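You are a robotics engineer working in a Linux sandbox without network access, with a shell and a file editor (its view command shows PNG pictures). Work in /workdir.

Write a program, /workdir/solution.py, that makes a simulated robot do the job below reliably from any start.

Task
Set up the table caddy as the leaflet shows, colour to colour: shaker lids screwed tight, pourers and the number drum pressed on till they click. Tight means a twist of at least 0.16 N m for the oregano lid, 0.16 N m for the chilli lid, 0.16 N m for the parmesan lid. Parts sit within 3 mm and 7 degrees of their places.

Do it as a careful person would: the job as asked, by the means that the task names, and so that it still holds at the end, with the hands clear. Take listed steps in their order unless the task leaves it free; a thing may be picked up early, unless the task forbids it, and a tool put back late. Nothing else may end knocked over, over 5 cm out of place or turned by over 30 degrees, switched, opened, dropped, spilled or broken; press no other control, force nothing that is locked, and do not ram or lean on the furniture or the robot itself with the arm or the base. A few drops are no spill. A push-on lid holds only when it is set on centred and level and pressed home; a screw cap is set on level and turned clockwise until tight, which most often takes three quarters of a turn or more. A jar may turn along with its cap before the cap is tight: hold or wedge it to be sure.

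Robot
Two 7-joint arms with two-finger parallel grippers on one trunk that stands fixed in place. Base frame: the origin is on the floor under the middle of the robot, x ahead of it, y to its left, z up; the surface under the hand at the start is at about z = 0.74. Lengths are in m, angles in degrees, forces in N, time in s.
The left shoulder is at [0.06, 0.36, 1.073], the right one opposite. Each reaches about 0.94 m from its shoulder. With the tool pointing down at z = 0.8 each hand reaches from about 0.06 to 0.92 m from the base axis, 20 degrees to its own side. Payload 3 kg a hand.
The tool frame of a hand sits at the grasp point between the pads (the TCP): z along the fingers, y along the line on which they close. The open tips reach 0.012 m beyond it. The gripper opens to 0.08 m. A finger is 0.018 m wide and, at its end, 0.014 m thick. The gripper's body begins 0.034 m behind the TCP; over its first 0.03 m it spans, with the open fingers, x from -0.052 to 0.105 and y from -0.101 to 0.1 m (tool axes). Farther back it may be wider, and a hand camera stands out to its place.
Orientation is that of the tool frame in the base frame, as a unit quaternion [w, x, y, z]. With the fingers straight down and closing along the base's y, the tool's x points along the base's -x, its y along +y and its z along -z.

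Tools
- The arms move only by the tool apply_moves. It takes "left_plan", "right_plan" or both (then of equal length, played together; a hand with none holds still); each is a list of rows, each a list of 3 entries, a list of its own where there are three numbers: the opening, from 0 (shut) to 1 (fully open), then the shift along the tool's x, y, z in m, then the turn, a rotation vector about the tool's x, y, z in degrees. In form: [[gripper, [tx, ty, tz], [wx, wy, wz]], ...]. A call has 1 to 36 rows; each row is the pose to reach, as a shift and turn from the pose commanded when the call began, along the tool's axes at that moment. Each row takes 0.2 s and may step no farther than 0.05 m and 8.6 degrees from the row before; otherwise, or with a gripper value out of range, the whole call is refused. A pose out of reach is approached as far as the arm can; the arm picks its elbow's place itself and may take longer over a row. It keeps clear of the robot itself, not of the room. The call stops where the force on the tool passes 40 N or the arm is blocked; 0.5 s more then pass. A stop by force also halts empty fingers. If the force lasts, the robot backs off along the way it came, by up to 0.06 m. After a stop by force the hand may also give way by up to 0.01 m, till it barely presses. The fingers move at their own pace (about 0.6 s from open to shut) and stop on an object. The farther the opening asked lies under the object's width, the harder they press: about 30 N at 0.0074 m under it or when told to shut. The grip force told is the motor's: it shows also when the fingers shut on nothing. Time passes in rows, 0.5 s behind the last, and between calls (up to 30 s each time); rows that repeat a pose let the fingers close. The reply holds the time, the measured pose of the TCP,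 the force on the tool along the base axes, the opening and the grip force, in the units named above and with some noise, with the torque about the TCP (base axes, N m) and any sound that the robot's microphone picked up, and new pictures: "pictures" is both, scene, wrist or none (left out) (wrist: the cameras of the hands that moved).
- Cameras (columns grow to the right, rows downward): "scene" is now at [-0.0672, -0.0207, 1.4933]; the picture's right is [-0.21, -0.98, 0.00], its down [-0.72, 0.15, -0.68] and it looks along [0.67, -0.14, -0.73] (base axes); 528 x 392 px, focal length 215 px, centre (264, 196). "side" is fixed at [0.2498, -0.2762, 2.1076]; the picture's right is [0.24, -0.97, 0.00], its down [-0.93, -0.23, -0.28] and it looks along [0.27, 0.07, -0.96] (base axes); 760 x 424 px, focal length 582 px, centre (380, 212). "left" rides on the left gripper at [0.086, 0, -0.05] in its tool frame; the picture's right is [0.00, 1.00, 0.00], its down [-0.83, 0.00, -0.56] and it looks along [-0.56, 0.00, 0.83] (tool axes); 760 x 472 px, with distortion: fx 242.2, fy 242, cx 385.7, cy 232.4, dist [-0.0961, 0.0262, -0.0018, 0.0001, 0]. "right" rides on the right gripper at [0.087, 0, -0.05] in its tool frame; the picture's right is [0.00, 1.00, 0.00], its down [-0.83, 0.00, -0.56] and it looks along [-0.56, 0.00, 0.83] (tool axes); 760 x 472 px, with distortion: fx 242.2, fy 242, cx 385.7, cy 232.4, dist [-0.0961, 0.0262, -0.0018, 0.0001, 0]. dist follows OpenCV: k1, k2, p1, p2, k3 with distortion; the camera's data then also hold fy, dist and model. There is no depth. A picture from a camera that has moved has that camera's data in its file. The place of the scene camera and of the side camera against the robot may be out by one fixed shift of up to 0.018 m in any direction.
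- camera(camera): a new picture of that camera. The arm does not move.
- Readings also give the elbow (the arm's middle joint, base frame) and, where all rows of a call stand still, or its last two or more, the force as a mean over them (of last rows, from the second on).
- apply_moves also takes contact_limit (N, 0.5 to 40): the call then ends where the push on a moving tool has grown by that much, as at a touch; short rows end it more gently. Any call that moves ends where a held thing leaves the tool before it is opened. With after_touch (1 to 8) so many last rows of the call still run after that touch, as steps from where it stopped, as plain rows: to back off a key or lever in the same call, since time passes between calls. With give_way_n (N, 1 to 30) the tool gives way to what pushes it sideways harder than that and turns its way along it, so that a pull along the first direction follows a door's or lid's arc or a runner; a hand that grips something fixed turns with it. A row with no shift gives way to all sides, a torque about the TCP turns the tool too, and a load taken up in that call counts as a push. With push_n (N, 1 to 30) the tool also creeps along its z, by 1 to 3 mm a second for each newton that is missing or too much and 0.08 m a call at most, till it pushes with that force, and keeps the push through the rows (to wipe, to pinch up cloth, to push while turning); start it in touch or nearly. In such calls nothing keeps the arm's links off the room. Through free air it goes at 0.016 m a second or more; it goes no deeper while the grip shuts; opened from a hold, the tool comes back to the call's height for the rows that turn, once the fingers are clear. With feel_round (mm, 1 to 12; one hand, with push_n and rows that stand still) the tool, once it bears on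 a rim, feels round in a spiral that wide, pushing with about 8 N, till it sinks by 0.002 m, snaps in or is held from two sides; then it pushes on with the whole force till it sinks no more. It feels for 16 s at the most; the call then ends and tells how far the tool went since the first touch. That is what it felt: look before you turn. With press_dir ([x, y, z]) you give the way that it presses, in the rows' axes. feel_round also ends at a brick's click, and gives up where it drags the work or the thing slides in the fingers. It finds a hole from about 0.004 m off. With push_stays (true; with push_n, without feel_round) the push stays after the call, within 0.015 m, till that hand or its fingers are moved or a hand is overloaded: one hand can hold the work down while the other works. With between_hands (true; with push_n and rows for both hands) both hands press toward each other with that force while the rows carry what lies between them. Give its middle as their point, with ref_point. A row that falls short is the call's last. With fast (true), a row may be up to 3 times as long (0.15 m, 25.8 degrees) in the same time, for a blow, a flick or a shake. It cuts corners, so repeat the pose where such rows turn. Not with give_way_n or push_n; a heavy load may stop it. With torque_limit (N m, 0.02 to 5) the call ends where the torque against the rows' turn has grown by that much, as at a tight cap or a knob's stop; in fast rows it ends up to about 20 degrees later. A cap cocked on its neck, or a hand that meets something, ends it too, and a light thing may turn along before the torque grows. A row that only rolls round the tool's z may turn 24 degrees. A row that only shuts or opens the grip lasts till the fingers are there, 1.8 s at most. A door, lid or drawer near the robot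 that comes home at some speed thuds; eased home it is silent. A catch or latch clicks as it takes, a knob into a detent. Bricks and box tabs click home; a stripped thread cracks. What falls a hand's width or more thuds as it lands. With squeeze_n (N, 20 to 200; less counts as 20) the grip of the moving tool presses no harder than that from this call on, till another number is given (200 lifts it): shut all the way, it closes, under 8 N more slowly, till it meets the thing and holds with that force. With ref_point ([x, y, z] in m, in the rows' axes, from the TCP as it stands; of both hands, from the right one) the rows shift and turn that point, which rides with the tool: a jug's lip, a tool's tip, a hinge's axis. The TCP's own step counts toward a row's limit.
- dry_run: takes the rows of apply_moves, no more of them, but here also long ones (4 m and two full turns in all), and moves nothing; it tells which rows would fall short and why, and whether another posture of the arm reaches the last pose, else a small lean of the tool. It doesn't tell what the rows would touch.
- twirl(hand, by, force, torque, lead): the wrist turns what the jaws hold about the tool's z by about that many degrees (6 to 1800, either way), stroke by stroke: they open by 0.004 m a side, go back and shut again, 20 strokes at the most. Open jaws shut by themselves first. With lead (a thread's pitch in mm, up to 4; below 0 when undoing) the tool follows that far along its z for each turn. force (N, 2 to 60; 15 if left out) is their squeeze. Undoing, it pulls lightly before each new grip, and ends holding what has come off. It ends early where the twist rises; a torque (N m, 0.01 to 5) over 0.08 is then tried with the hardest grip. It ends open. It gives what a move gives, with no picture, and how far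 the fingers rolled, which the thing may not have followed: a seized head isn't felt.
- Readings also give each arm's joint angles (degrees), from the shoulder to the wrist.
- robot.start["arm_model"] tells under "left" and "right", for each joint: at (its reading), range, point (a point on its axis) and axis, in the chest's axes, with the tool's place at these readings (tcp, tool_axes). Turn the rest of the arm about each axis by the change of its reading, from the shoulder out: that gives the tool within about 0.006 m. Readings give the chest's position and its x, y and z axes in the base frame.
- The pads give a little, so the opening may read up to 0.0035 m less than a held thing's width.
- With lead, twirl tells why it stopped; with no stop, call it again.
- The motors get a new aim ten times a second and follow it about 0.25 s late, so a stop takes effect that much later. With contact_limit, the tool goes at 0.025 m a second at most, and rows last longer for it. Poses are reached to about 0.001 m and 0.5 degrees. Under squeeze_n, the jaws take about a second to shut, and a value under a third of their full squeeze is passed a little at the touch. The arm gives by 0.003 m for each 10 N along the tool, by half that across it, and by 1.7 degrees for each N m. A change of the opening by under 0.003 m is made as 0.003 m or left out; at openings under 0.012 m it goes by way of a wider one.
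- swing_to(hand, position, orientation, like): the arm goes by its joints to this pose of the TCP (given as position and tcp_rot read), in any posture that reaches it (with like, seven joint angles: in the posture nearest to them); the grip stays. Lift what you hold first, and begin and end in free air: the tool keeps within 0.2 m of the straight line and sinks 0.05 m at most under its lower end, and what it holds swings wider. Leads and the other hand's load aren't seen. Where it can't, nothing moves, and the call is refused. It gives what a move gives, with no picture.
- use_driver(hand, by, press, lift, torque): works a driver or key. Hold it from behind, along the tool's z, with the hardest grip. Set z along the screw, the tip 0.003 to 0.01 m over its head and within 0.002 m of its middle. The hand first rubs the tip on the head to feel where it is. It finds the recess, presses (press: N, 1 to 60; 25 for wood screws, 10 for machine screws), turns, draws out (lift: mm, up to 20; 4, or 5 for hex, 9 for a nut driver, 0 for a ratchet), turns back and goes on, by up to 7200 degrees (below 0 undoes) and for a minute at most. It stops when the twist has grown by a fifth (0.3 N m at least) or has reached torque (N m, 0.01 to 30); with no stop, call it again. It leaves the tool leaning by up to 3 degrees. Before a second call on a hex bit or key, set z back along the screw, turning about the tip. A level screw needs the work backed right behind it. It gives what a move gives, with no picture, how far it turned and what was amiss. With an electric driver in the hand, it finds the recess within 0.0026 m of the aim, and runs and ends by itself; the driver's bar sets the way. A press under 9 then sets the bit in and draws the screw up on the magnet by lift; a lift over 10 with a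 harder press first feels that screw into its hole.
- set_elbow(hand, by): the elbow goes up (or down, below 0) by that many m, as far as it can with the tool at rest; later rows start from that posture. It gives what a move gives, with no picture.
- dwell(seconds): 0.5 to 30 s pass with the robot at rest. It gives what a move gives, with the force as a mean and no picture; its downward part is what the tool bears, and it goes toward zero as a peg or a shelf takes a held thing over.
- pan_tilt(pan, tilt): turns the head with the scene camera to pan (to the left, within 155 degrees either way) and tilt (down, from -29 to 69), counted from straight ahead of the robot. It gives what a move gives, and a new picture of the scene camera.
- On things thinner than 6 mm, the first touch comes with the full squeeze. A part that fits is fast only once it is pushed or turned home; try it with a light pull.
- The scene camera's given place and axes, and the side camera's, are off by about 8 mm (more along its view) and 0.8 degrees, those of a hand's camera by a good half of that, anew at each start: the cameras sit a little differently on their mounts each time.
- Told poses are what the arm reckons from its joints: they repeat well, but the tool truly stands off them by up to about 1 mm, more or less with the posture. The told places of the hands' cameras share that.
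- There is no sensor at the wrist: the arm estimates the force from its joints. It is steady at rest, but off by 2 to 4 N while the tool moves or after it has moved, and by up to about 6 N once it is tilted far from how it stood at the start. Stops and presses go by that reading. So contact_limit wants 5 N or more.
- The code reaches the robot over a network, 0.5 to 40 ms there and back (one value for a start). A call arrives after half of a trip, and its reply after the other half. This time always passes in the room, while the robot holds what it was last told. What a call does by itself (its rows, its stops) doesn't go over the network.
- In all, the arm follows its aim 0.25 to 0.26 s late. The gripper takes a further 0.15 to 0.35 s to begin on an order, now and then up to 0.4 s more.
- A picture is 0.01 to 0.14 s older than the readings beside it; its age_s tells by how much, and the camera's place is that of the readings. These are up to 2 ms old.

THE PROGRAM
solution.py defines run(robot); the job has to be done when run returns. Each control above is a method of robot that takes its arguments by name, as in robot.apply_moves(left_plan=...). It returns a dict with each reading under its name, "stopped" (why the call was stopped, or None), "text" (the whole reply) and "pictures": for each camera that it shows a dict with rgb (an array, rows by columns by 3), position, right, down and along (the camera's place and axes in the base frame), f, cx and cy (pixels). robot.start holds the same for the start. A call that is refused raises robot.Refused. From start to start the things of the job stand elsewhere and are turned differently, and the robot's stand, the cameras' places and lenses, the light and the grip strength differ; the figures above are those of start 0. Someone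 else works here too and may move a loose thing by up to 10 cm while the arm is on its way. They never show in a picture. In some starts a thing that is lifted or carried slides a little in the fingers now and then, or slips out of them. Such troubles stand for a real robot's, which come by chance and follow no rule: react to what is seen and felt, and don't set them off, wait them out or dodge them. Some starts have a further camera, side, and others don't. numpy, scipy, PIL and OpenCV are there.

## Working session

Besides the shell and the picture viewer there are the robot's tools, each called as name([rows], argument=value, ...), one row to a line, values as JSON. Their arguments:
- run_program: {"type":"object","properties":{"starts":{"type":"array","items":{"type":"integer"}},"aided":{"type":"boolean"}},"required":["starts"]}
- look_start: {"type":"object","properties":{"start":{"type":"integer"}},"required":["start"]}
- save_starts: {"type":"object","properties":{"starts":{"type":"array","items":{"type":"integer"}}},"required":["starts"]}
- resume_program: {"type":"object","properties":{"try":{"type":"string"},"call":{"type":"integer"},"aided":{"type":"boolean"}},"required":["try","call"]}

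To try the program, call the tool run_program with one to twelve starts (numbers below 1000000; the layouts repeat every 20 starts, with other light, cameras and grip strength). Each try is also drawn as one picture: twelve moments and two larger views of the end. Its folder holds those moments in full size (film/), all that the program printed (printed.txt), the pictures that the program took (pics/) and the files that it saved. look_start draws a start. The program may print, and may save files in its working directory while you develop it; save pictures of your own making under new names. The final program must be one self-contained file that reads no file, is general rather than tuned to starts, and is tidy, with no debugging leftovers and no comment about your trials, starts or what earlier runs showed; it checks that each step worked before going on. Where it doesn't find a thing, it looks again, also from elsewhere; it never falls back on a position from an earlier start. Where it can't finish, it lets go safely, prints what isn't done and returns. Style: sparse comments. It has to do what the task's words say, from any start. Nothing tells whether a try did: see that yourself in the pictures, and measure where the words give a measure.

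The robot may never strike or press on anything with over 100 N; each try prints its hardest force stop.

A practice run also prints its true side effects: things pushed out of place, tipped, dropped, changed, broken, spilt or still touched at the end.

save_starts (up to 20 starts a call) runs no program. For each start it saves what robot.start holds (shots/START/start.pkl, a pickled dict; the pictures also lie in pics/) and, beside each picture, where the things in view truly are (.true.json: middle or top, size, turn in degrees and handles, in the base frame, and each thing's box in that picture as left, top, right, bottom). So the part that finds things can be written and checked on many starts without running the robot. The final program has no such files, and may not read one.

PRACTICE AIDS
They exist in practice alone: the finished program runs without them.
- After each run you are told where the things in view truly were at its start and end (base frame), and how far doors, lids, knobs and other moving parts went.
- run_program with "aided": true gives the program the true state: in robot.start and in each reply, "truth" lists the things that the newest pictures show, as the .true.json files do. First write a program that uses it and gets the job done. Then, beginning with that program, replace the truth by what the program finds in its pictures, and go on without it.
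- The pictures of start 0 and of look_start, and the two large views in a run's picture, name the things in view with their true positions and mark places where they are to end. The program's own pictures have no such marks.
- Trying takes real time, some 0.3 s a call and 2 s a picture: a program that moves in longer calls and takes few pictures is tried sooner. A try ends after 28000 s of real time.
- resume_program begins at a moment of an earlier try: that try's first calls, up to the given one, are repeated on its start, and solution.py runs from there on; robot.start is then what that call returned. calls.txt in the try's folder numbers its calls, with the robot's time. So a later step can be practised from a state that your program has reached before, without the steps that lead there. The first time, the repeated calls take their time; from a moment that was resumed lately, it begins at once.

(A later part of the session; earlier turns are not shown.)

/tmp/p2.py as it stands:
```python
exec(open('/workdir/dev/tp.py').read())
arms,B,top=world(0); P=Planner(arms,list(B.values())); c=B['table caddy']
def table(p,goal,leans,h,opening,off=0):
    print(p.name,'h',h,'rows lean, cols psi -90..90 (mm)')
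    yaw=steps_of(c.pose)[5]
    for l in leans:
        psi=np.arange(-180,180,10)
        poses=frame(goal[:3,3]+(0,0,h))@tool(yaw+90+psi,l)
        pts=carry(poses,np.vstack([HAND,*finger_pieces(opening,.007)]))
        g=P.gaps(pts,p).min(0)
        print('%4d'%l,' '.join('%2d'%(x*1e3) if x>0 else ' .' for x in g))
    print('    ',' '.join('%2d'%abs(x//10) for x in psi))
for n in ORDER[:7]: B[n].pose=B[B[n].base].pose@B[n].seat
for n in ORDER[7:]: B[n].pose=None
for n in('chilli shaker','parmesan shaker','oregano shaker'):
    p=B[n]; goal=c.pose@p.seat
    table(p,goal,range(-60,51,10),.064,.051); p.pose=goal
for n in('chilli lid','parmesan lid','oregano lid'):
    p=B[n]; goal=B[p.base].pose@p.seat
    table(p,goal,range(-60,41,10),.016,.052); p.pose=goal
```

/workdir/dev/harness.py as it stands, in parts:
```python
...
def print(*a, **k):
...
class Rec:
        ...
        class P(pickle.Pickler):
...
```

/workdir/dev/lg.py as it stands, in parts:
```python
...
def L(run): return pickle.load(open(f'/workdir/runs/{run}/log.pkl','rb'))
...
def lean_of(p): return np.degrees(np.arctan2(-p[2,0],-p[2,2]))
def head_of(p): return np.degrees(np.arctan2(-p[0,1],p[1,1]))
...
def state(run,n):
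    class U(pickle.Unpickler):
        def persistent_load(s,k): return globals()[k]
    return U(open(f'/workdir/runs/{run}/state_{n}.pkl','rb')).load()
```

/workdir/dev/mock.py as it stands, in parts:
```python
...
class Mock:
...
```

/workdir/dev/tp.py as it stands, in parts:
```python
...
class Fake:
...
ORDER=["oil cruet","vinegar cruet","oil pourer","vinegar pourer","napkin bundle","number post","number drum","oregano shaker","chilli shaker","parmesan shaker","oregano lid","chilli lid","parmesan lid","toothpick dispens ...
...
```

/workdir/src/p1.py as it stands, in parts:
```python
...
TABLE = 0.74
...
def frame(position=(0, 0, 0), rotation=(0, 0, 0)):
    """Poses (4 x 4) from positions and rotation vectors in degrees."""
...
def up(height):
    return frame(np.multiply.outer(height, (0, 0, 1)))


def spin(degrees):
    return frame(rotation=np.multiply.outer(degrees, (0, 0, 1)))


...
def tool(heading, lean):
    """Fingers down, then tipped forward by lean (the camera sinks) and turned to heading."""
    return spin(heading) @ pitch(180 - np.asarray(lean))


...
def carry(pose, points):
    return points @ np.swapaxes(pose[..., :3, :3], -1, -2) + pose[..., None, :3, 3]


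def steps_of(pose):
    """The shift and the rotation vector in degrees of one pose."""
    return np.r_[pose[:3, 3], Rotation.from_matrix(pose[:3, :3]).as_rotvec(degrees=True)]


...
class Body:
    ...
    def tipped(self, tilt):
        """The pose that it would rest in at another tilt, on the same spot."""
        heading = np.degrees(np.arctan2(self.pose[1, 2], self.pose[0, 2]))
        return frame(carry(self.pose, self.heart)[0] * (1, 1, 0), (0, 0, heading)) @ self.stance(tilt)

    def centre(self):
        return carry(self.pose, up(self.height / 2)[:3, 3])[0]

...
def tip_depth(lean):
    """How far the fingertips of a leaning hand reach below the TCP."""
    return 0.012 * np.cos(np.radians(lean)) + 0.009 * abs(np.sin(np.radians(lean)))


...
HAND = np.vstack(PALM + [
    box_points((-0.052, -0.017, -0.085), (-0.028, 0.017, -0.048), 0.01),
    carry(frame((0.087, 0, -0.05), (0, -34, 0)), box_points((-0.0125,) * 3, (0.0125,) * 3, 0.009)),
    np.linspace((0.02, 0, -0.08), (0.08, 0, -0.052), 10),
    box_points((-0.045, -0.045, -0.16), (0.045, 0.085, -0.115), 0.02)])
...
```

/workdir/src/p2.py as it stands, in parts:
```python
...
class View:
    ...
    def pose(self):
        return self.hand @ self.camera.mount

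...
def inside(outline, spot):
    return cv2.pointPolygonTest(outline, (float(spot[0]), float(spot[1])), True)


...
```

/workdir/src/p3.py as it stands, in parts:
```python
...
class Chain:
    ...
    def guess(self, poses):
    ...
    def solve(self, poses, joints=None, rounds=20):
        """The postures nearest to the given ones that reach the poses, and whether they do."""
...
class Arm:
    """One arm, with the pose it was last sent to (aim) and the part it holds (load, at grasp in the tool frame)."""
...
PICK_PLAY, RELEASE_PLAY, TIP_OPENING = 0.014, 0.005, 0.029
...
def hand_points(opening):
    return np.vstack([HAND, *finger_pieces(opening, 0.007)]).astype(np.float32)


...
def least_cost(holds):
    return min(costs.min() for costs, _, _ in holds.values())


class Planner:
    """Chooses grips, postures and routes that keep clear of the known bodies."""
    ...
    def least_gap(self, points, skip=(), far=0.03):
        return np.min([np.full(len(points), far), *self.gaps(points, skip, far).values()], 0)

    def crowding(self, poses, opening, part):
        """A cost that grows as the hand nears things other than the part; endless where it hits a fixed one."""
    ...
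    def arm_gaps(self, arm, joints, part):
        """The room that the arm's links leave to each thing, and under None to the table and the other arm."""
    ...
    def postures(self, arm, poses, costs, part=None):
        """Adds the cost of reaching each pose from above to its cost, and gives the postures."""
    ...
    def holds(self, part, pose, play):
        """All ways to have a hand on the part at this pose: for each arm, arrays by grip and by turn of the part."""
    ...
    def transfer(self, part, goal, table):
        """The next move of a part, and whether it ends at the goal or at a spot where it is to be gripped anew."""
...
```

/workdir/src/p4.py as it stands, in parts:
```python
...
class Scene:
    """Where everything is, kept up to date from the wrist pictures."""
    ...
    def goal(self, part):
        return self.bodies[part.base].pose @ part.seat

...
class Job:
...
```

View /workdir/runs/028_start71/film.png

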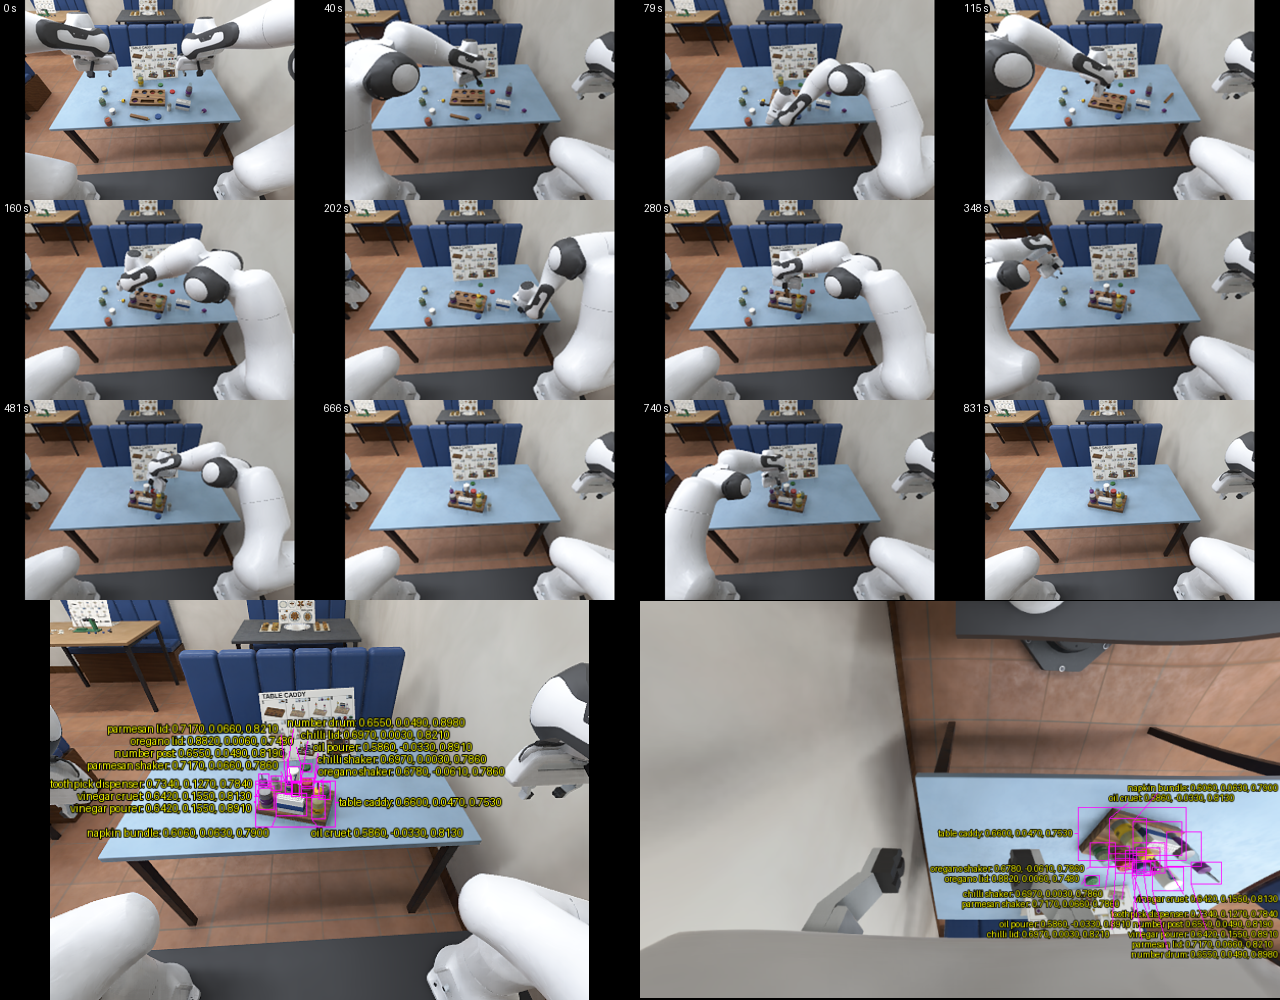

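View /workdir/runs/028_start53/film.png

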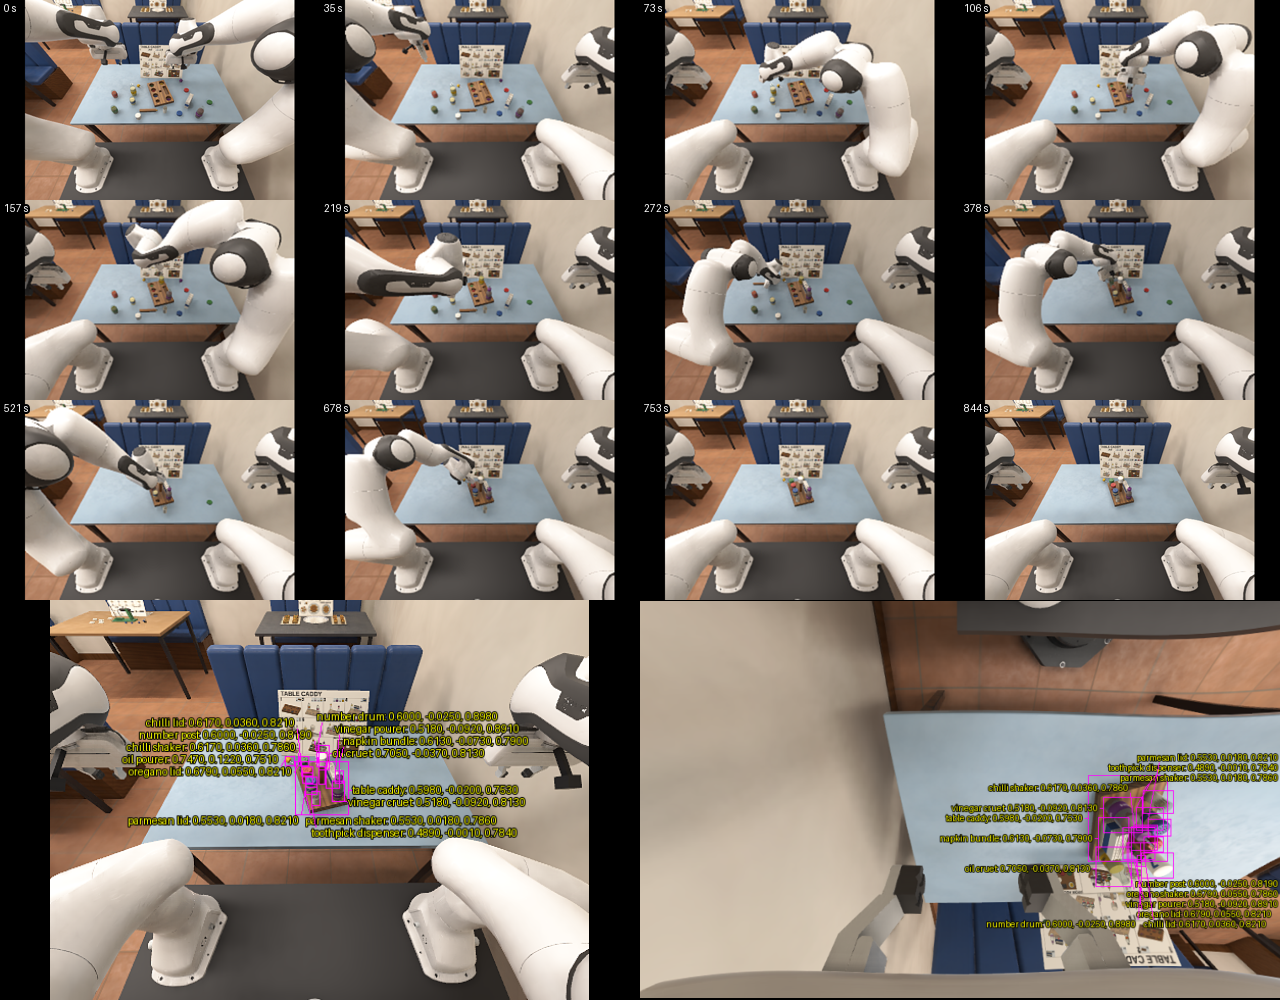

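```bash
cd /workdir && cat > dev/x_why2.py <<'EOF'
exec(open('/workdir/dev/lg.py').read())
run,n,name=sys.argv[1],int(sys.argv[2]),sys.argv[3]
j=state(run,n); P=j.planner; part=j.scene.parts[name]; P.mishaps=[]
print('leaflet',steps_of(j.scene.leaflet.pose))
for t in L(run)['looks'][-1]['truth'] or []:
    if t['name'] in('leaflet',name): print(t)
turns = spin(np.arange(0, 360, 360 / (part.turns or 36)))
for g in part.grips:
    flat=part.pose@turns@g.pose
    level = (abs(flat[:, 2, 1]) < 0.08) & (flat[:, 2, 2] < 0.1)
    for k in np.flatnonzero(level):
        p=flat[k:k+1]
        pts=carry(p.astype(np.float32),hand_points(g.width+PICK_PLAY))
        gaps={b.name:round(float(v[0]),3) for b,v in P.gaps(pts,[part]).items() if v[0]<.006}
        head=pts[0,:len(HAND),2].min()-TABLE; fing=pts[0,len(HAND):,2].min()-TABLE
        rs=[P.postures(a,p,np.zeros(1),part)[0][0].round(1) for a in j.arms]
        if not gaps or np.isfinite(rs).any() or part.kind=='pourer': print(f'lean {lean_of(p[0]):.0f} head {head_of(p[0]):.0f} head {head:.3f} fing {fing:.4f}',gaps,rs)
EOF
python3 dev/x_why2.py 028_start53 91 "oil pourer"; python3 dev/x_why2.py 028_start71 462 "oregano lid" | cut -c1-150 | head -90
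```

```text
leaflet [  0.898  -0.035   0.74   -0.     -0.    -91.022]
leaflet [  1.046  -0.015   0.74    0.      0.    -83.904]Traceback (most recent call last):
  File "/workdir/dev/x_why2.py", line 6, in <module>
    if t['name'] in('leaflet',name): print(t)
       ~^^^^^^^^
TypeError: string indices must be integers, not 'str'
Traceback (most recent call last):
  File "/workdir/dev/x_why2.py", line 6, in <module>
    if t['name'] in('leaflet',name): print(t)
       ~^^^^^^^^
TypeError: string indices must be integers, not 'str'
```

```bash
cd /workdir && python3 - <<'EOF'
s=open('dev/x_why2.py').read()
s=s.replace("""for t in L(run)['looks'][-1]['truth'] or []:
    if t['name'] in('leaflet',name): print(t)""","""T=L(run)['looks'][-1]['truth']; print(T.get('leaflet'),T.get(name))""")
open('dev/x_why2.py','w').write(s)
EOF
python3 dev/x_why2.py 028_start53 91 "oil pourer"; python3 dev/x_why2.py 028_start71 462 "oregano lid" | cut -c1-150 | head -90
```

```text
leaflet [  0.898  -0.035   0.74   -0.     -0.    -91.022]
{'name': 'leaflet', 'centre': [0.895, -0.038, 0.873], 'size': [0.42, 0.193, 0.265], 'yaw': -91.0, 'tilt': 0, 'foot_top_z': [0.74, 1.005], 'n': 556} {'name': 'oil pourer', 'centre': [0.747, 0.122, 0.751], 'size': [0.03, 0.03, 0.052], 'yaw': 23.0, 'tilt': 111, 'foot_top_z': [0.725, 0.777], 'n': 556}
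lean -66 head -128 head -0.009 fing 0.0055 {'table caddy': -0.021, 'leaflet': -0.007, 'oil cruet': -0.021} [np.float64(inf), np.float64(inf)]
lean -56 head -128 head 0.002 fing 0.0046 {'table caddy': -0.013, 'leaflet': -0.007, 'oil cruet': -0.016} [np.float64(inf), np.float64(inf)]
lean -46 head -128 head 0.014 fing 0.0036 {'table caddy': -0.005, 'leaflet': -0.006, 'oil cruet': -0.004} [np.float64(inf), np.float64(inf)]
lean -36 head -128 head 0.026 fing 0.0027 {'table caddy': 0.0, 'leaflet': -0.008} [np.float64(3.7), np.float64(1.3)]
lean -21 head -128 head 0.042 fing 0.0024 {'leaflet': -0.015} [np.float64(2.8), np.float64(0.2)]
lean -1 head -128 head 0.052 fing 0.0060 {'leaflet': -0.022} [np.float64(inf), np.float64(0.8)]
lean 46 head 52 head -0.024 fing 0.0036 {'table caddy': -0.035, 'leaflet': -0.007, 'oil cruet': 0.002} [np.float64(inf), np.float64(inf)]
lean 36 head 52 head -0.009 fing 0.0027 {'table caddy': -0.029, 'leaflet': -0.01} [np.float64(1.3), np.float64(2.2)]
lean 21 head 52 head 0.015 fing 0.0024 {'table caddy': -0.011, 'leaflet': -0.016} [np.float64(1.6), np.float64(0.2)]
lean 1 head 52 head 0.049 fing 0.0060 {'leaflet': -0.024} [np.float64(inf), np.float64(0.8)]
lean -19 head 52 head 0.045 fing 0.0044 {'leaflet': -0.03} [np.float64(inf), np.float64(inf)]
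leaflet [  1.046  -0.015   0.74    0.      0.    -83.904]
{'name': 'leaflet', 'centre': [1.043, -0.019, 0.873], 'size': [0.42, 0.193, 0.265], 'yaw': -85.0, 'tilt': 0, 'foot_top_z': [0.74, 1.005], 'n': 537} {'
lean -40 head 140 head 0.020 fing 0.0020 {} [np.float64(inf), np.float64(inf)]
lean -40 head 150 head 0.020 fing 0.0020 {} [np.float64(inf), np.float64(inf)]
lean -40 head 160 head 0.020 fing 0.0020 {} [np.float64(inf), np.float64(inf)]
lean -40 head 170 head 0.020 fing 0.0020 {} [np.float64(inf), np.float64(inf)]
lean -40 head 180 head 0.020 fing 0.0020 {} [np.float64(inf), np.float64(inf)]
lean -40 head -170 head 0.020 fing 0.0020 {} [np.float64(inf), np.float64(inf)]
lean -40 head -160 head 0.020 fing 0.0020 {} [np.float64(inf), np.float64(inf)]
lean -40 head -150 head 0.020 fing 0.0020 {} [np.float64(inf), np.float64(inf)]
lean -40 head -140 head 0.020 fing 0.0020 {} [np.float64(inf), np.float64(inf)]
lean -40 head -130 head 0.020 fing 0.0020 {} [np.float64(inf), np.float64(inf)]
lean -30 head 150 head 0.032 fing 0.0020 {} [np.float64(inf), np.float64(inf)]
lean -30 head 160 head 0.032 fing 0.0020 {} [np.float64(inf), np.float64(inf)]
lean -30 head 170 head 0.032 fing 0.0020 {} [np.float64(inf), np.float64(inf)]
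lean -30 head 180 head 0.032 fing 0.0020 {} [np.float64(inf), np.float64(inf)]
lean -30 head -170 head 0.032 fing 0.0020 {} [np.float64(inf), np.float64(inf)]
lean -30 head -160 head 0.032 fing 0.0020 {} [np.float64(inf), np.float64(inf)]
lean -30 head -150 head 0.032 fing 0.0020 {} [np.float64(inf), np.float64(inf)]
lean -30 head -140 head 0.032 fing 0.0020 {} [np.float64(inf), np.float64(inf)]
lean -30 head -130 head 0.032 fing 0.0020 {} [np.float64(inf), np.float64(inf)]
lean -20 head 150 head 0.042 fing 0.0020 {} [np.float64(inf), np.float64(inf)]
lean -20 head 160 head 0.042 fing 0.0020 {} [np.float64(inf), np.float64(inf)]
lean -20 head 170 head 0.042 fing 0.0020 {} [np.float64(inf), np.float64(inf)]
lean -20 head 180 head 0.042 fing 0.0020 {} [np.float64(inf), np.float64(inf)]
lean -20 head -170 head 0.042 fing 0.0020 {} [np.float64(inf), np.float64(inf)]
lean -20 head -160 head 0.042 fing 0.0020 {} [np.float64(inf), np.float64(inf)]
lean -20 head -150 head 0.042 fing 0.0020 {} [np.float64(inf), np.float64(inf)]
lean -20 head -140 head 0.042 fing 0.0020 {} [np.float64(inf), np.float64(inf)]
lean -10 head -0 head 0.046 fing 0.0020 {} [np.float64(inf), np.float64(inf)]
lean -10 head 10 head 0.046 fing 0.0020 {} [np.float64(inf), np.float64(inf)]
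lean -10 head 20 head 0.046 fing 0.0020 {} [np.float64(inf), np.float64(inf)]
lean -10 head 30 head 0.046 fing 0.0020 {} [np.float64(inf), np.float64(inf)]
lean -10 head -20 head 0.046 fing 0.0020 {} [np.float64(inf), np.float64(inf)]
lean -10 head -10 head 0.046 fing 0.0020 {} [np.float64(inf), np.float64(inf)]
lean 0 head -0 head 0.047 fing 0.0020 {} [np.float64(inf), np.float64(inf)]
lean 0 head 10 head 0.047 fing 0.0020 {} [np.float64(inf), np.float64(inf)]
lean 0 head 20 head 0.047 fing 0.0020 {} [np.float64(inf), np.float64(inf)]
lean 0 head 30 head 0.047 fing 0.0020 {} [np.float64(inf), np.float64(inf)]
lean 0 head -20 head 0.047 fing 0.0020 {} [np.float64(inf), np.float64(inf)]
lean 0 head -10 head 0.047 fing 0.0020 {} [np.float64(inf), np.float64(inf)]
lean 10 head -0 head 0.032 fing 0.0020 {} [np.float64(inf), np.float64(inf)]
lean 10 head 10 head 0.032 fing 0.0020 {} [np.float64(inf), np.float64(inf)]
lean 10 head 20 head 0.032 fing 0.0020 {} [np.float64(inf), np.float64(inf)]
lean 10 head 30 head 0.032 fing 0.0020 {} [np.float64(inf), np.float64(inf)]
lean 10 head 40 head 0.032 fing 0.0020 {} [np.float64(inf), np.float64(inf)]
lean 10 head -20 head 0.032 fing 0.0020 {} [np.float64(inf), np.float64(inf)]
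lean 10 head -10 head 0.032 fing 0.0020 {} [np.float64(inf), np.float64(inf)]
lean 18 head -0 head 0.019 fing 0.0020 {} [np.float64(inf), np.float64(inf)]
lean 18 head 10 head 0.019 fing 0.0020 {} [np.float64(inf), np.float64(inf)]
lean 18 head 20 head 0.019 fing 0.0020 {} [np.float64(inf), np.float64(inf)]
lean 18 head 30 head 0.019 fing 0.0020 {} [np.float64(inf), np.float64(inf)]
lean 18 head 40 head 0.019 fing 0.0020 {} [np.float64(inf), np.float64(inf)]
lean 18 head -30 head 0.019 fing 0.0020 {} [np.float64(inf), np.float64(inf)]
lean 18 head -20 head 0.019 fing 0.0020 {} [np.float64(inf), np.float64(inf)]
lean 18 head -10 head 0.019 fing 0.0020 {} [np.float64(inf), np.float64(inf)]
lean 25 head -0 head 0.008 fing 0.0020 {} [np.float64(inf), np.float64(inf)]
lean 25 head 10 head 0.008 fing 0.0020 {} [np.float64(inf), np.float64(inf)]
lean 25 head 20 head 0.008 fing 0.0020 {} [np.float64(inf), np.float64(inf)]
lean 25 head 30 head 0.008 fing 0.0020 {} [np.float64(inf), np.float64(inf)]
lean 25 head 40 head 0.008 fing 0.0020 {} [np.float64(inf), np.float64(inf)]
lean 25 head -30 head 0.008 fing 0.0020 {} [np.float64(inf), np.float64(inf)]
lean 25 head -20 head 0.008 fing 0.0020 {} [np.float64(inf), np.float64(inf)]
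lean 25 head -10 head 0.008 fing 0.0020 {} [np.float64(inf), np.float64(inf)]
```

```bash
cd /workdir && cat > dev/snap.py <<'EOF'
import sys
args=sys.argv[1:]; sys.argv=sys.argv[:1]
src=open('/workdir/dev/mock.py').read().split("if __name__=='__main__':")[0]; exec(src)
SN={}
oi=Job.install
def install(j,p):
    if (S,p.name) not in SN: SN[S,p.name]=({k:(b.pose.copy(),b.placed) for k,b in j.scene.bodies.items()},j.scene.table)
    oi(j,p)
Job.install=install
for S in map(int,args[1:]):
    M=Mock(pickle.load(open(f'/workdir/shots/{S}/start.pkl','rb'))); M.cur=None; M.picks=0
    j=M.job=Job(M); j.run(); print(S,len(j.done),flush=True)
pickle.dump(SN,open(f'/workdir/dev/snap{args[0]}.pkl','wb'))
EOF
(python3 dev/snap.py a 0 1 2 3 4 5 6 7 8 9 > /tmp/sa.txt 2>&1 &) ; python3 dev/snap.py b 10 11 12 13 14 15 16 17 18 19 > /tmp/sb.txt 2>&1; sleep 20; cat /tmp/sa.txt /tmp/sb.txt | tr '\n' ';'
grep -h "confirm.* moved [0-9][0-9]" runs/02[0-8]*/dev.txt | awk '{ for(i=1;i<=NF;i++) if($i=="moved" && $(i+1)>30) print }' | cut -c1-110 | head -40
python3 - <<'EOF'
import pickle
st=pickle.load(open('/workdir/shots/0/start.pkl','rb'))
for s in('left','right'): print(st['arm_model'][s]['range'])
EOF
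```

```text
0 14;1 14;2 14;3 14;4 14;5 14;6 14;7 14;8 14;9 14;10 14;  caddy moved [ -0.044   0.      0.     -0.      0.    -12.   ];11 14;12 14;13 14;14 14;15 14;  caddy moved [ -0.044  -0.     -0.     -0.     -0.    -24.   ];16 14;17 14;18 14;19 14;[279 339s]    confirm oregano shaker True 0.04/0.83 moved 62 [-0.4  0.8  0. ] tilt 0.0/0
[282 342s]    confirm oregano shaker True 0.05/0.56 moved 31 [0.1 0.6 0. ] tilt 0.0/0
[384 555s]    confirm oregano lid True 0.06/0.56 moved 59 [-6.7 -4.6  0. ] tilt 0.0/0
[387 558s]    confirm oregano lid True 0.08/0.92 moved 38 [-0.4  0.8  0. ] tilt 0.0/0
[97 143s]    confirm vinegar pourer True 0.05/0.44 moved 56 [-18.1  -1.1   4. ] tilt 90.0/111
[100 150s]    confirm vinegar pourer True 0.06/0.73 moved 44 [ 0.2 -0.3 -0. ] tilt 90.0/91
[87 123s]    confirm oil pourer True 0.05/0.64 moved 54 [17.6 -5.7 -3.5] tilt 111.0/90
[140 197s]    confirm parmesan shaker True 0.03/0.86 moved 67 [-1.3 -2.4  0. ] tilt 0.0/0
[145 206s]    confirm parmesan shaker True 0.06/0.65 moved 33 [-0.3  0.1  0. ] tilt 0.0/0
[356 462s]    confirm parmesan lid True 0.08/0.65 moved 79 [ 0.2 -1.5  0. ] tilt 0.0/0
[127 206s]    confirm toothpick dispenser True 0.36/0.63 moved 41 [1.9 0.9 0. ] tilt 0.0/0
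[425 622s]    confirm oil cruet True 0.21/0.86 moved 64 [0.2 2.  3.3] tilt 90.0/93
[129 212s]    confirm chilli shaker True 0.04/0.82 moved 78 [0.4 1.3 0. ] tilt 0.0/0
[99 132s]    confirm oil pourer True 0.05/0.64 moved 78 [-11.9  -7.7  -3.5] tilt 111.0/91
[82 120s]    confirm oil pourer True 0.05/0.82 moved 92 [-0.4  0.   0.5] tilt 111.0/111
[452 645s]    confirm oregano lid True 0.07/0.88 moved 66 [-1.9 -7.6  0. ] tilt 0.0/0
[[-164.0, 164.0], [-99.0, 99.0], [-164.0, 164.0], [6.0, 174.0], [-164.0, 164.0], [-33.0, 179.0], [-209.0, 119.0]]
[[-164.0, 164.0], [-99.0, 99.0], [-164.0, 164.0], [6.0, 174.0], [-164.0, 164.0], [-33.0, 179.0], [-209.0, 119.0]]
```

```bash
cd /workdir && cat > dev/mc.py <<'EOF'
"""Displaced parts: can the planner get at them?  mc.py gen|test"""
import sys
ARGS=sys.argv[1:]; sys.argv=sys.argv[:1]
exec(open('/workdir/dev/tp.py').read()); exec(open('/workdir/src/p4.py').read())
SN={**pickle.load(open('/workdir/dev/snapa.pkl','rb')),**pickle.load(open('/workdir/dev/snapb.pkl','rb'))}
import functools
@functools.lru_cache(None)
def arms_of(S):
    st=pickle.load(open(f'/workdir/shots/{S}/start.pkl','rb')); arms=[Arm(Fake(st),h) for h in('right','left')]
    for a in arms: a.pose=a.aim=a.rest.pose; a.joints=a.rest.joints
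    return arms
def setup(S,name,pose=None):
    poses,table=SN[S,name]; sc=Scene(); sc.table=table
    for k,(p,pl) in poses.items(): sc.bodies[k].pose=p.copy(); sc.bodies[k].placed=pl
    part=sc.parts[name]
    if pose is not None: part.pose=pose
    return sc,Planner(arms_of(S),sc.bodies),part
def sample(S,name,rng):
    sc,P,part=setup(S,name)
    for _ in range(50):
        d=rng.uniform(.04,.1); a=rng.uniform(0,2*np.pi); c=part.centre()*(1,1,0)
        base=part.tipped(rng.choice(part.tilts)) if len(part.tilts)>1 else part.pose
        pose=frame(c+d*np.array([np.cos(a),np.sin(a),0]))@spin(rng.uniform(-30,30))@frame(-c)@base
        pts=carry(pose,part.skin)
        if P.least_gap(pts[None],[part])[0]>.008 and min(inside(sc.table,p) for p in carry(pose,part.corners)[::3])>.01: return pose
if ARGS and ARGS[0]=='gen':
    out=[]; n=0
    for S in map(int,ARGS[2:]):
        rng=np.random.default_rng(S)
        for name in ORDER:
            for _ in range(10):
                pose=sample(S,name,rng)
                if pose is None: continue
                sc,P,part=setup(S,name,pose); n+=1
                st=P.holds(part,pose,PICK_PLAY); c=least_cost(st)
                if c>8:
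                    try: plan,final=P.transfer(part,sc.goal(part),sc.table); r=f'{plan.cost:.0f} {final}'
                    except Trouble as e: r='FAIL'
                    out.append((S,name,pose,c,r)); print(S,name,part.centre(),round(c,1),r,flush=True)
    print('n',n); pickle.dump(out,open(f'/workdir/dev/mc{ARGS[1]}.pkl','wb'))
EOF
(time python3 dev/mc.py gen a 0 1 2 3 4 5 6 7 8 9 > /tmp/ma.txt 2>&1 &) ; time python3 dev/mc.py gen b 10 11 12 13 14 15 16 17 18 19 > /tmp/mb.txt 2>&1; sleep 30; grep -c . /tmp/ma.txt /tmp/mb.txt; grep -h "FAIL\|^n\|Error" /tmp/ma.txt /tmp/mb.txt
```

```text
/tmp/ma.txt:69
/tmp/mb.txt:56
0 vinegar pourer [ 0.474 -0.34   0.751] inf FAIL
2 number post [ 0.468 -0.033  0.75 ] inf FAIL
2 number post [ 0.474 -0.043  0.75 ] inf FAIL
2 number post [ 0.446 -0.028  0.75 ] inf FAIL
2 number post [ 0.438 -0.028  0.75 ] inf FAIL
3 vinegar cruet [ 0.898 -0.014  0.805] inf FAIL
3 oregano shaker [0.989 0.22  0.778] inf FAIL
3 oregano shaker [0.999 0.146 0.778] inf FAIL
3 oregano shaker [0.972 0.236 0.778] inf FAIL
4 oil pourer [0.473 0.149 0.755] inf FAIL
4 number post [ 0.44  -0.091  0.75 ] inf FAIL
5 oil pourer [0.56  0.078 0.755] inf FAIL
5 oil pourer [0.654 0.078 0.755] inf FAIL
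5 chilli lid [ 0.909 -0.429  0.748] inf FAIL
5 chilli lid [ 0.911 -0.457  0.748] inf FAIL
6 oil pourer [0.698 0.067 0.751] inf FAIL
6 oil pourer [0.718 0.068 0.755] inf FAIL
8 oil pourer [0.522 0.124 0.751] inf FAIL
8 vinegar pourer [ 0.577 -0.223  0.751] inf FAIL
8 vinegar pourer [ 0.584 -0.219  0.751] inf FAIL
8 vinegar pourer [ 0.492 -0.22   0.755] inf FAIL
8 vinegar pourer [ 0.589 -0.21   0.751] inf FAIL
8 number post [ 0.436 -0.021  0.75 ] inf FAIL
8 number post [ 0.445 -0.039  0.75 ] inf FAIL
8 parmesan lid [ 0.762 -0.131  0.748] inf FAIL
n 1389
11 oregano lid [0.85  0.032 0.748] inf FAIL
11 oregano lid [ 0.883 -0.019  0.748] inf FAIL
11 oregano lid [ 0.904 -0.021  0.748] inf FAIL
12 vinegar pourer [ 0.698 -0.093  0.755] inf FAIL
12 vinegar pourer [ 0.74  -0.119  0.751] inf FAIL
12 vinegar pourer [ 0.744 -0.182  0.751] inf FAIL
12 vinegar pourer [ 0.716 -0.095  0.751] inf FAIL
12 vinegar pourer [ 0.653 -0.116  0.751] inf FAIL
13 oil pourer [0.738 0.17  0.751] inf FAIL
13 oil pourer [0.726 0.141 0.751] inf FAIL
13 vinegar pourer [ 0.75  -0.273  0.755] inf FAIL
13 vinegar pourer [ 0.734 -0.147  0.755] inf FAIL
13 vinegar pourer [ 0.78  -0.277  0.751] inf FAIL
14 vinegar pourer [ 0.79  -0.29   0.755] inf FAIL
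15 oil pourer [0.587 0.098 0.755] inf FAIL
15 vinegar pourer [ 0.82  -0.219  0.755] inf FAIL
15 vinegar pourer [ 0.718 -0.143  0.755] inf FAIL
15 vinegar pourer [ 0.81  -0.22   0.751] inf FAIL
15 number post [ 0.473 -0.059  0.75 ] inf FAIL
16 oil pourer [0.867 0.264 0.755] inf FAIL
16 oil pourer [0.849 0.269 0.751] inf FAIL
17 oil pourer [0.713 0.149 0.751] inf FAIL
17 oil pourer [0.64  0.158 0.751] inf FAIL
17 oil pourer [0.678 0.149 0.751] inf FAIL
17 oil pourer [0.655 0.15  0.751] inf FAIL
17 napkin bundle [ 0.748 -0.105  0.782] inf FAIL
17 napkin bundle [ 0.787 -0.182  0.782] inf FAIL
17 number post [0.456 0.072 0.75 ] inf FAIL
18 number post [ 0.473 -0.125  0.75 ] inf FAIL
18 number post [ 0.456 -0.075  0.75 ] inf FAIL
19 vinegar pourer [ 0.769 -0.297  0.751] inf FAIL
19 vinegar pourer [ 0.77  -0.331  0.751] inf FAIL
19 vinegar pourer [ 0.803 -0.32   0.751] inf FAIL
19 vinegar pourer [ 0.768 -0.313  0.755] inf FAIL
n 1370
real	6m10.907s
user	6m4.456s
sys	0m2.824s

real	6m22.063s
user	6m17.508s
sys	0m2.797s
```

```bash
cd /workdir && cat > dev/x_why3.py <<'EOF'
exec(open('/workdir/dev/lg.py').read())
j=state('028_start71',462); P=j.planner; part=j.scene.parts['oregano lid']; P.mishaps=[]
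H=np.arange(-180,180,10)
for lean in (-60,-50,-40,-30,-20,0,10,18,25,30):
    poses=part.pose@frame((0,0,tip_depth(lean)+.002))@tool(H,lean)
    cr=P.crowding(poses,.059,part)
    for arm in j.arms:
        q,ok=arm.chain.solve(poses,rounds=60)
        for dq in (.5,-.5,1,-1):
            g=arm.chain.guess(poses); g[:,2]+=dq; g[:,0]-=dq*.5; q2,ok2=arm.chain.solve(poses,g,60); new=ok2&~ok; q[new]=q2[new]; ok|=ok2
        _,lift=arm.chain.solve(up(.1)@poses,q,8); _,l5=arm.chain.solve(up(.04)@poses,q,8)
        gaps=P.arm_gaps(arm,q,part); wr=np.linalg.norm(poses[:,:3,3]-.2*poses[:,:3,2]-arm.chain.points[1],axis=1)
        for k in np.flatnonzero(ok&np.isfinite(cr)):
            b=min(gaps,key=lambda b:gaps[b][k])
            print(arm.side,lean,H[k],f'crowd {cr[k]:.1f} wrist {wr[k]:.3f} lift {lift[k]} {l5[k]}',b and b.name,gaps[b][k].round(3),np.degrees(q[k]).round())
EOF
python3 dev/x_why3.py | head -70
```

```text
(no output)
```

```bash
cd /workdir && cat >> dev/x_why3.py <<'EOF'
print('--- reach only')
for lean in (-70,-60,-50,-40,-30,20,25,30,35,40,45):
    poses=part.pose@frame((0,0,tip_depth(lean)+.002))@tool(H,lean)
    cr=P.crowding(poses,.059,part)
    for arm in j.arms:
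        q,ok=arm.chain.solve(poses,rounds=80)
        print(arm.side,lean,'reach',H[ok],'free',H[np.isfinite(cr)])
a=j.arms[0]; print(a.chain.points, a.chain.tcp[:3,3])
for x in np.arange(.8,.9,.01):
    poses=frame((x,.006,.757))@tool(H,25)
    print(round(x,2),[H[arm.chain.solve(poses,rounds=80)[1]] for arm in j.arms])
EOF
python3 dev/x_why3.py | cut -c1-250
```

```text
--- reach only
right -70 reach [] free []
left -70 reach [] free []
right -60 reach [] free []
left -60 reach [] free []
right -50 reach [] free [-170 -160 -150 -140 -130]
left -50 reach [] free [-170 -160 -150 -140 -130]
right -40 reach [] free [-180 -170 -160 -150 -140 -130 -120  140  150  160  170]
left -40 reach [] free [-180 -170 -160 -150 -140 -130 -120  140  150  160  170]
right -30 reach [] free [-180 -170 -160 -150 -140 -130  140  150  160  170]
left -30 reach [] free [-180 -170 -160 -150 -140 -130  140  150  160  170]
right 20 reach [] free [-30 -20 -10   0  10  20  30  40]
left 20 reach [] free [-30 -20 -10   0  10  20  30  40]
right 25 reach [] free [-40 -30 -20 -10   0  10  20  30  40  50]
left 25 reach [] free [-40 -30 -20 -10   0  10  20  30  40  50]
right 30 reach [] free []
left 30 reach [] free []
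right 35 reach [] free []
left 35 reach [] free []
right 40 reach [] free []
left 40 reach [] free []
right 45 reach [] free []
left 45 reach [] free []
[[ 0.06  -0.36   1.073]
 [ 0.06  -0.36   1.073]
 [ 0.044 -0.363  1.389]
 [ 0.124 -0.342  1.393]
 [ 0.483 -0.252  1.263]
 [ 0.483 -0.252  1.263]
 [ 0.569 -0.23   1.156]] [ 0.569 -0.23   1.056]
0.8 [array([-30, -20, -10,   0,  10,  20,  30,  40,  50,  60,  70,  80,  90]), array([-90, -80, -70, -60, -50, -40, -30, -20, -10,   0,  10,  20,  30,  40])]
0.81 [array([-30, -20, -10,   0,  10,  20,  30,  40,  50,  60,  70,  80]), array([-80, -70, -60, -50, -40, -30, -20, -10,   0,  10,  20,  30])]
0.82 [array([-20, -10,   0,  10,  20,  30,  40,  50,  60,  70]), array([-70, -60, -50, -40, -30, -20, -10,   0,  10,  20])]
0.83 [array([-10,   0,  10,  20,  30,  40,  50,  60]), array([-60, -50, -40, -30, -20, -10,   0,  10])]
0.84 [array([10, 20, 30, 40]), array([-50, -40, -30, -20, -10,   0])]
0.85 [array([], dtype=int64), array([-30, -20])]
0.86 [array([], dtype=int64), array([], dtype=int64)]
0.87 [array([], dtype=int64), array([], dtype=int64)]
0.88 [array([], dtype=int64), array([], dtype=int64)]
0.89 [array([], dtype=int64), array([], dtype=int64)]
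```

```bash
cd /workdir && cat src/p2.py | grep -n "^def \|^class \|    def " && sed -n '/^def inside/,/^$/p' src/p2.py && cat dev/build.py && cat dev/harness.py 2>/dev/null | head -120; ls dev
```

```text
16:def classify(rgb, balance):
36:class Camera:
39:    def __init__(self, picture, hand):
48:    def told(picture):
51:    def pixels(self, local):
60:    def balance_on_table(self, views):
73:class View:
76:    def __init__(self, camera, picture, position, opening):
86:    def pose(self):
89:    def project(self, points):
92:    def lookup(self, points):
98:    def tint(self, points, tints):
102:    def hide(self, bodies):
120:class Matcher:
123:    def __init__(self, body, views, rest=None):
131:    def rate(self, poses):
147:    def search(self, pose, shifts, turn, heading=0, rounds=4, count=200):
159:    def settle(self, pose):
167:def plane(height, centre=(0.58, -0.05), reach=(0.4, 0.75)):
172:def evidence(views, grid, tint):
182:def table_top(views):
190:def inside(outline, spot):
194:def find(body, views, others, tilt, table, **area):
227:def trace(body, pose, view, reach):
264:def align(body, pose, views, sigma, pivot=None, reaches=(6, 3, 2), mount=None):
274:    def placed(state):
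282:    def misses(state):
def inside(outline, spot):
    return cv2.pointPolygonTest(outline, (float(spot[0]), float(spot[1])), True)

import sys
src=''.join(open(f'/workdir/src/p{i}.py').read() for i in (1,2,3,4))
if len(sys.argv)>1 and sys.argv[1]=='final': open('/workdir/solution.py','w').write(src)
else:
    resume=sys.argv[2] if len(sys.argv)>2 and sys.argv[2]!='-' else None
    extra=sys.argv[3] if len(sys.argv)>3 else ''
    open('/workdir/solution.py','w').write(src+open('/workdir/dev/harness.py').read()+f'\nRESUME = {resume!r}\n'+extra+'\n')


# ================= dev harness =================
import pickle, time, traceback, os
np.set_printoptions(precision=1, suppress=True, linewidth=220)
H = dict(log=[], looks=[], truth={}, n=0, t=0, job=None, phase='')


def say(*a):
    with open('dev.txt', 'a') as f: print(f"[{H['n']} {H['t']:.0f}s]", *a, file=f)


_print = print
def print(*a, **k):
    if 'file' not in k:
        say('PRINT', *a)
        import sys
        e = sys.exc_info()[1]
        if e is not None and not isinstance(e, Trouble): say('TRACEBACK', traceback.format_exc())
    _print(*a, **k)


class Rec:
    def __init__(s, robot):
        s.__dict__.update(robot=robot, start=robot.start, Refused=robot.Refused)
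        for t in robot.start.get('truth', []): H['truth'][t['name']] = t

    def __getattr__(s, n):
        if n.startswith('__'): raise AttributeError(n)
        def f(**kw):
            H['n'] += 1
            try: r = getattr(s.robot, n)(**kw)
            except s.Refused as e:
                say('REFUSED', n, e); H['n'] -= 1; raise
            H['t'] = r.get('time_s', H['t'])
            for t in r.get('truth', []): H['truth'][t['name']] = dict(t, n=H['n'])
            H['log'].append((H['n'], n, kw, {k: v for k, v in r.items() if k != 'pictures'}))
            if n != 'camera':
                extra = [l for l in r['text'].split('\n') if not l.startswith(('left_', 'right_', 'chest', 'head', 'time_s', 'left joints', 'right joints', 'pictures')) and 'changed by as much' not in l]
                extra = [l for l in extra if 'stops so far' not in l]
                if extra: say('   >', n, ' | '.join(extra)[:260])
            return r
        return f


def terr(body, pose=None):
    t = H['truth'].get(body.name)
    pose = body.pose if pose is None else pose
    if not t or pose is None: return '?'
    d = (carry(pose, np.array([[0, 0, body.height / 2]]))[0] - t['centre']) * 1e3
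    return f"{d} tilt {tilt_of(pose):.1f}/{t['tilt']}" + ('' if H['n'] - t.get('n', 0) < 2 else ' (old)')


def wrap(cls, name, before=None, after=None):
    old = getattr(cls, name)
    def new(self, *a, **k):
        if before: before(self, *a, **k)
        r = old(self, *a, **k)
        if after: after(self, r, *a, **k)
        return r
    setattr(cls, name, new)


def snap(arm, view):
    sc = H['job'].scene
    H['looks'].append(dict(n=H['n'], side=arm.side, hand=view.hand.copy(), opening=view.opening, mount=arm.camera.mount.copy(), phase=H['phase'],
        balance=arm.camera.balance, poses={k: None if b.pose is None else b.pose.copy() for k, b in sc.bodies.items()}, load=arm.load and arm.load.name, grasp=arm.grasp,
        placed=[k for k, b in sc.bodies.items() if b.placed], truth=dict(H['truth']), table=sc.table))


def phase(label):
    def f(self, *a, **k): H['phase'] = label
    return f


def lean_of(p): return np.degrees(np.arctan2(-p[2, 0], -p[2, 2]))
def head_of(p): return np.degrees(np.arctan2(-p[0, 1], p[1, 1]))


def checkpoint(job, part):
    say('=====', part.name)
    keep = [(a.robot, a.camera.palette) for a in job.arms]; robot = job.robot; job.robot = None
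    over = {k: job.__dict__.pop(k) for k in ('survey', 'make_room', 'install') if k in job.__dict__}
    for a in job.arms: a.robot = a.camera.palette = None
    try:
        import io
        class P(pickle.Pickler):
            def persistent_id(s, o): return o.__name__ if isinstance(o, type) and globals().get(o.__name__) is o and o.__module__ == Job.__module__ else None
        with open(f"state_{H['n']}.pkl", 'wb') as f: P(f).dump(job)
    except Exception as e: say('no checkpoint', e)
    for a, k in zip(job.arms, keep): a.robot, a.camera.palette = k
    job.robot = robot; job.__dict__.update(over)


def restore(path, robot):
    class U(pickle.Unpickler):
        def persistent_load(s, n): return globals()[n]
    job = U(open(path, 'rb')).load()
    cube = np.stack(np.meshgrid(*[np.arange(64) * 4 + 1.5] * 3, indexing="ij"), -1).reshape(-1, 3)
    for a in job.arms:
        a.robot = robot; a.camera.palette = (255 * classify(cube, a.camera.balance)).astype(np.uint8)
    fresh = make_parts()
    for k, p in job.scene.parts.items():
        keep = {x: getattr(p, x) for x in ('pose', 'placed', 'relayed', 'tight', 'faint', 'progress', 'dropped') if hasattr(p, x)}
        p.__dict__.update(fresh[k].__dict__); p.__dict__.update(keep)
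    return job


def after_lower(job, h, arm, target, *a, **k):
    p = arm.load; T = H['truth']; s = ''
    if p and p.name in T and p.base in T:
        b = T[p.base]; g = carry(frame(b['centre'], (0, 0, b['yaw'])), p.seat[None, :3, 3])[0]
        d = (np.array(T[p.name]['centre']) - g) * 1e3; y = target[:3, 1]
        s = f"true off x {d @ np.cross((0, 0, 1), y):.1f} y {d @ y:.1f} z {T[p.name]['centre'][2]} tilt {T[p.name]['tilt']}"
    say(f'  lower h={h * 1e3:.1f}', 'stop' if arm.stopped else 'free', 'dev', (arm.pose - target)[:2, 3] * 1e3, 'F', arm.force, s)


def instrument():
    wrap(Arm, 'look', after=lambda arm, v: snap(arm, v))
    wrap(Job, 'install', before=checkpoint)
build.py
cam.py
depths.py
harness.py
judge.py
kin.py
leaflets.pkl
lg.py
lids.py
mc.py
mca.pkl
mcb.pkl
mock.py
slides.py
snap.py
snapa.pkl
snapb.pkl
sum.py
tp.py
tv.py
twist.py
x2.py
x3.py
x4.py
x_drop.py
x_fall.py
x_why.py
x_why2.py
x_why3.py
xcore.py
```

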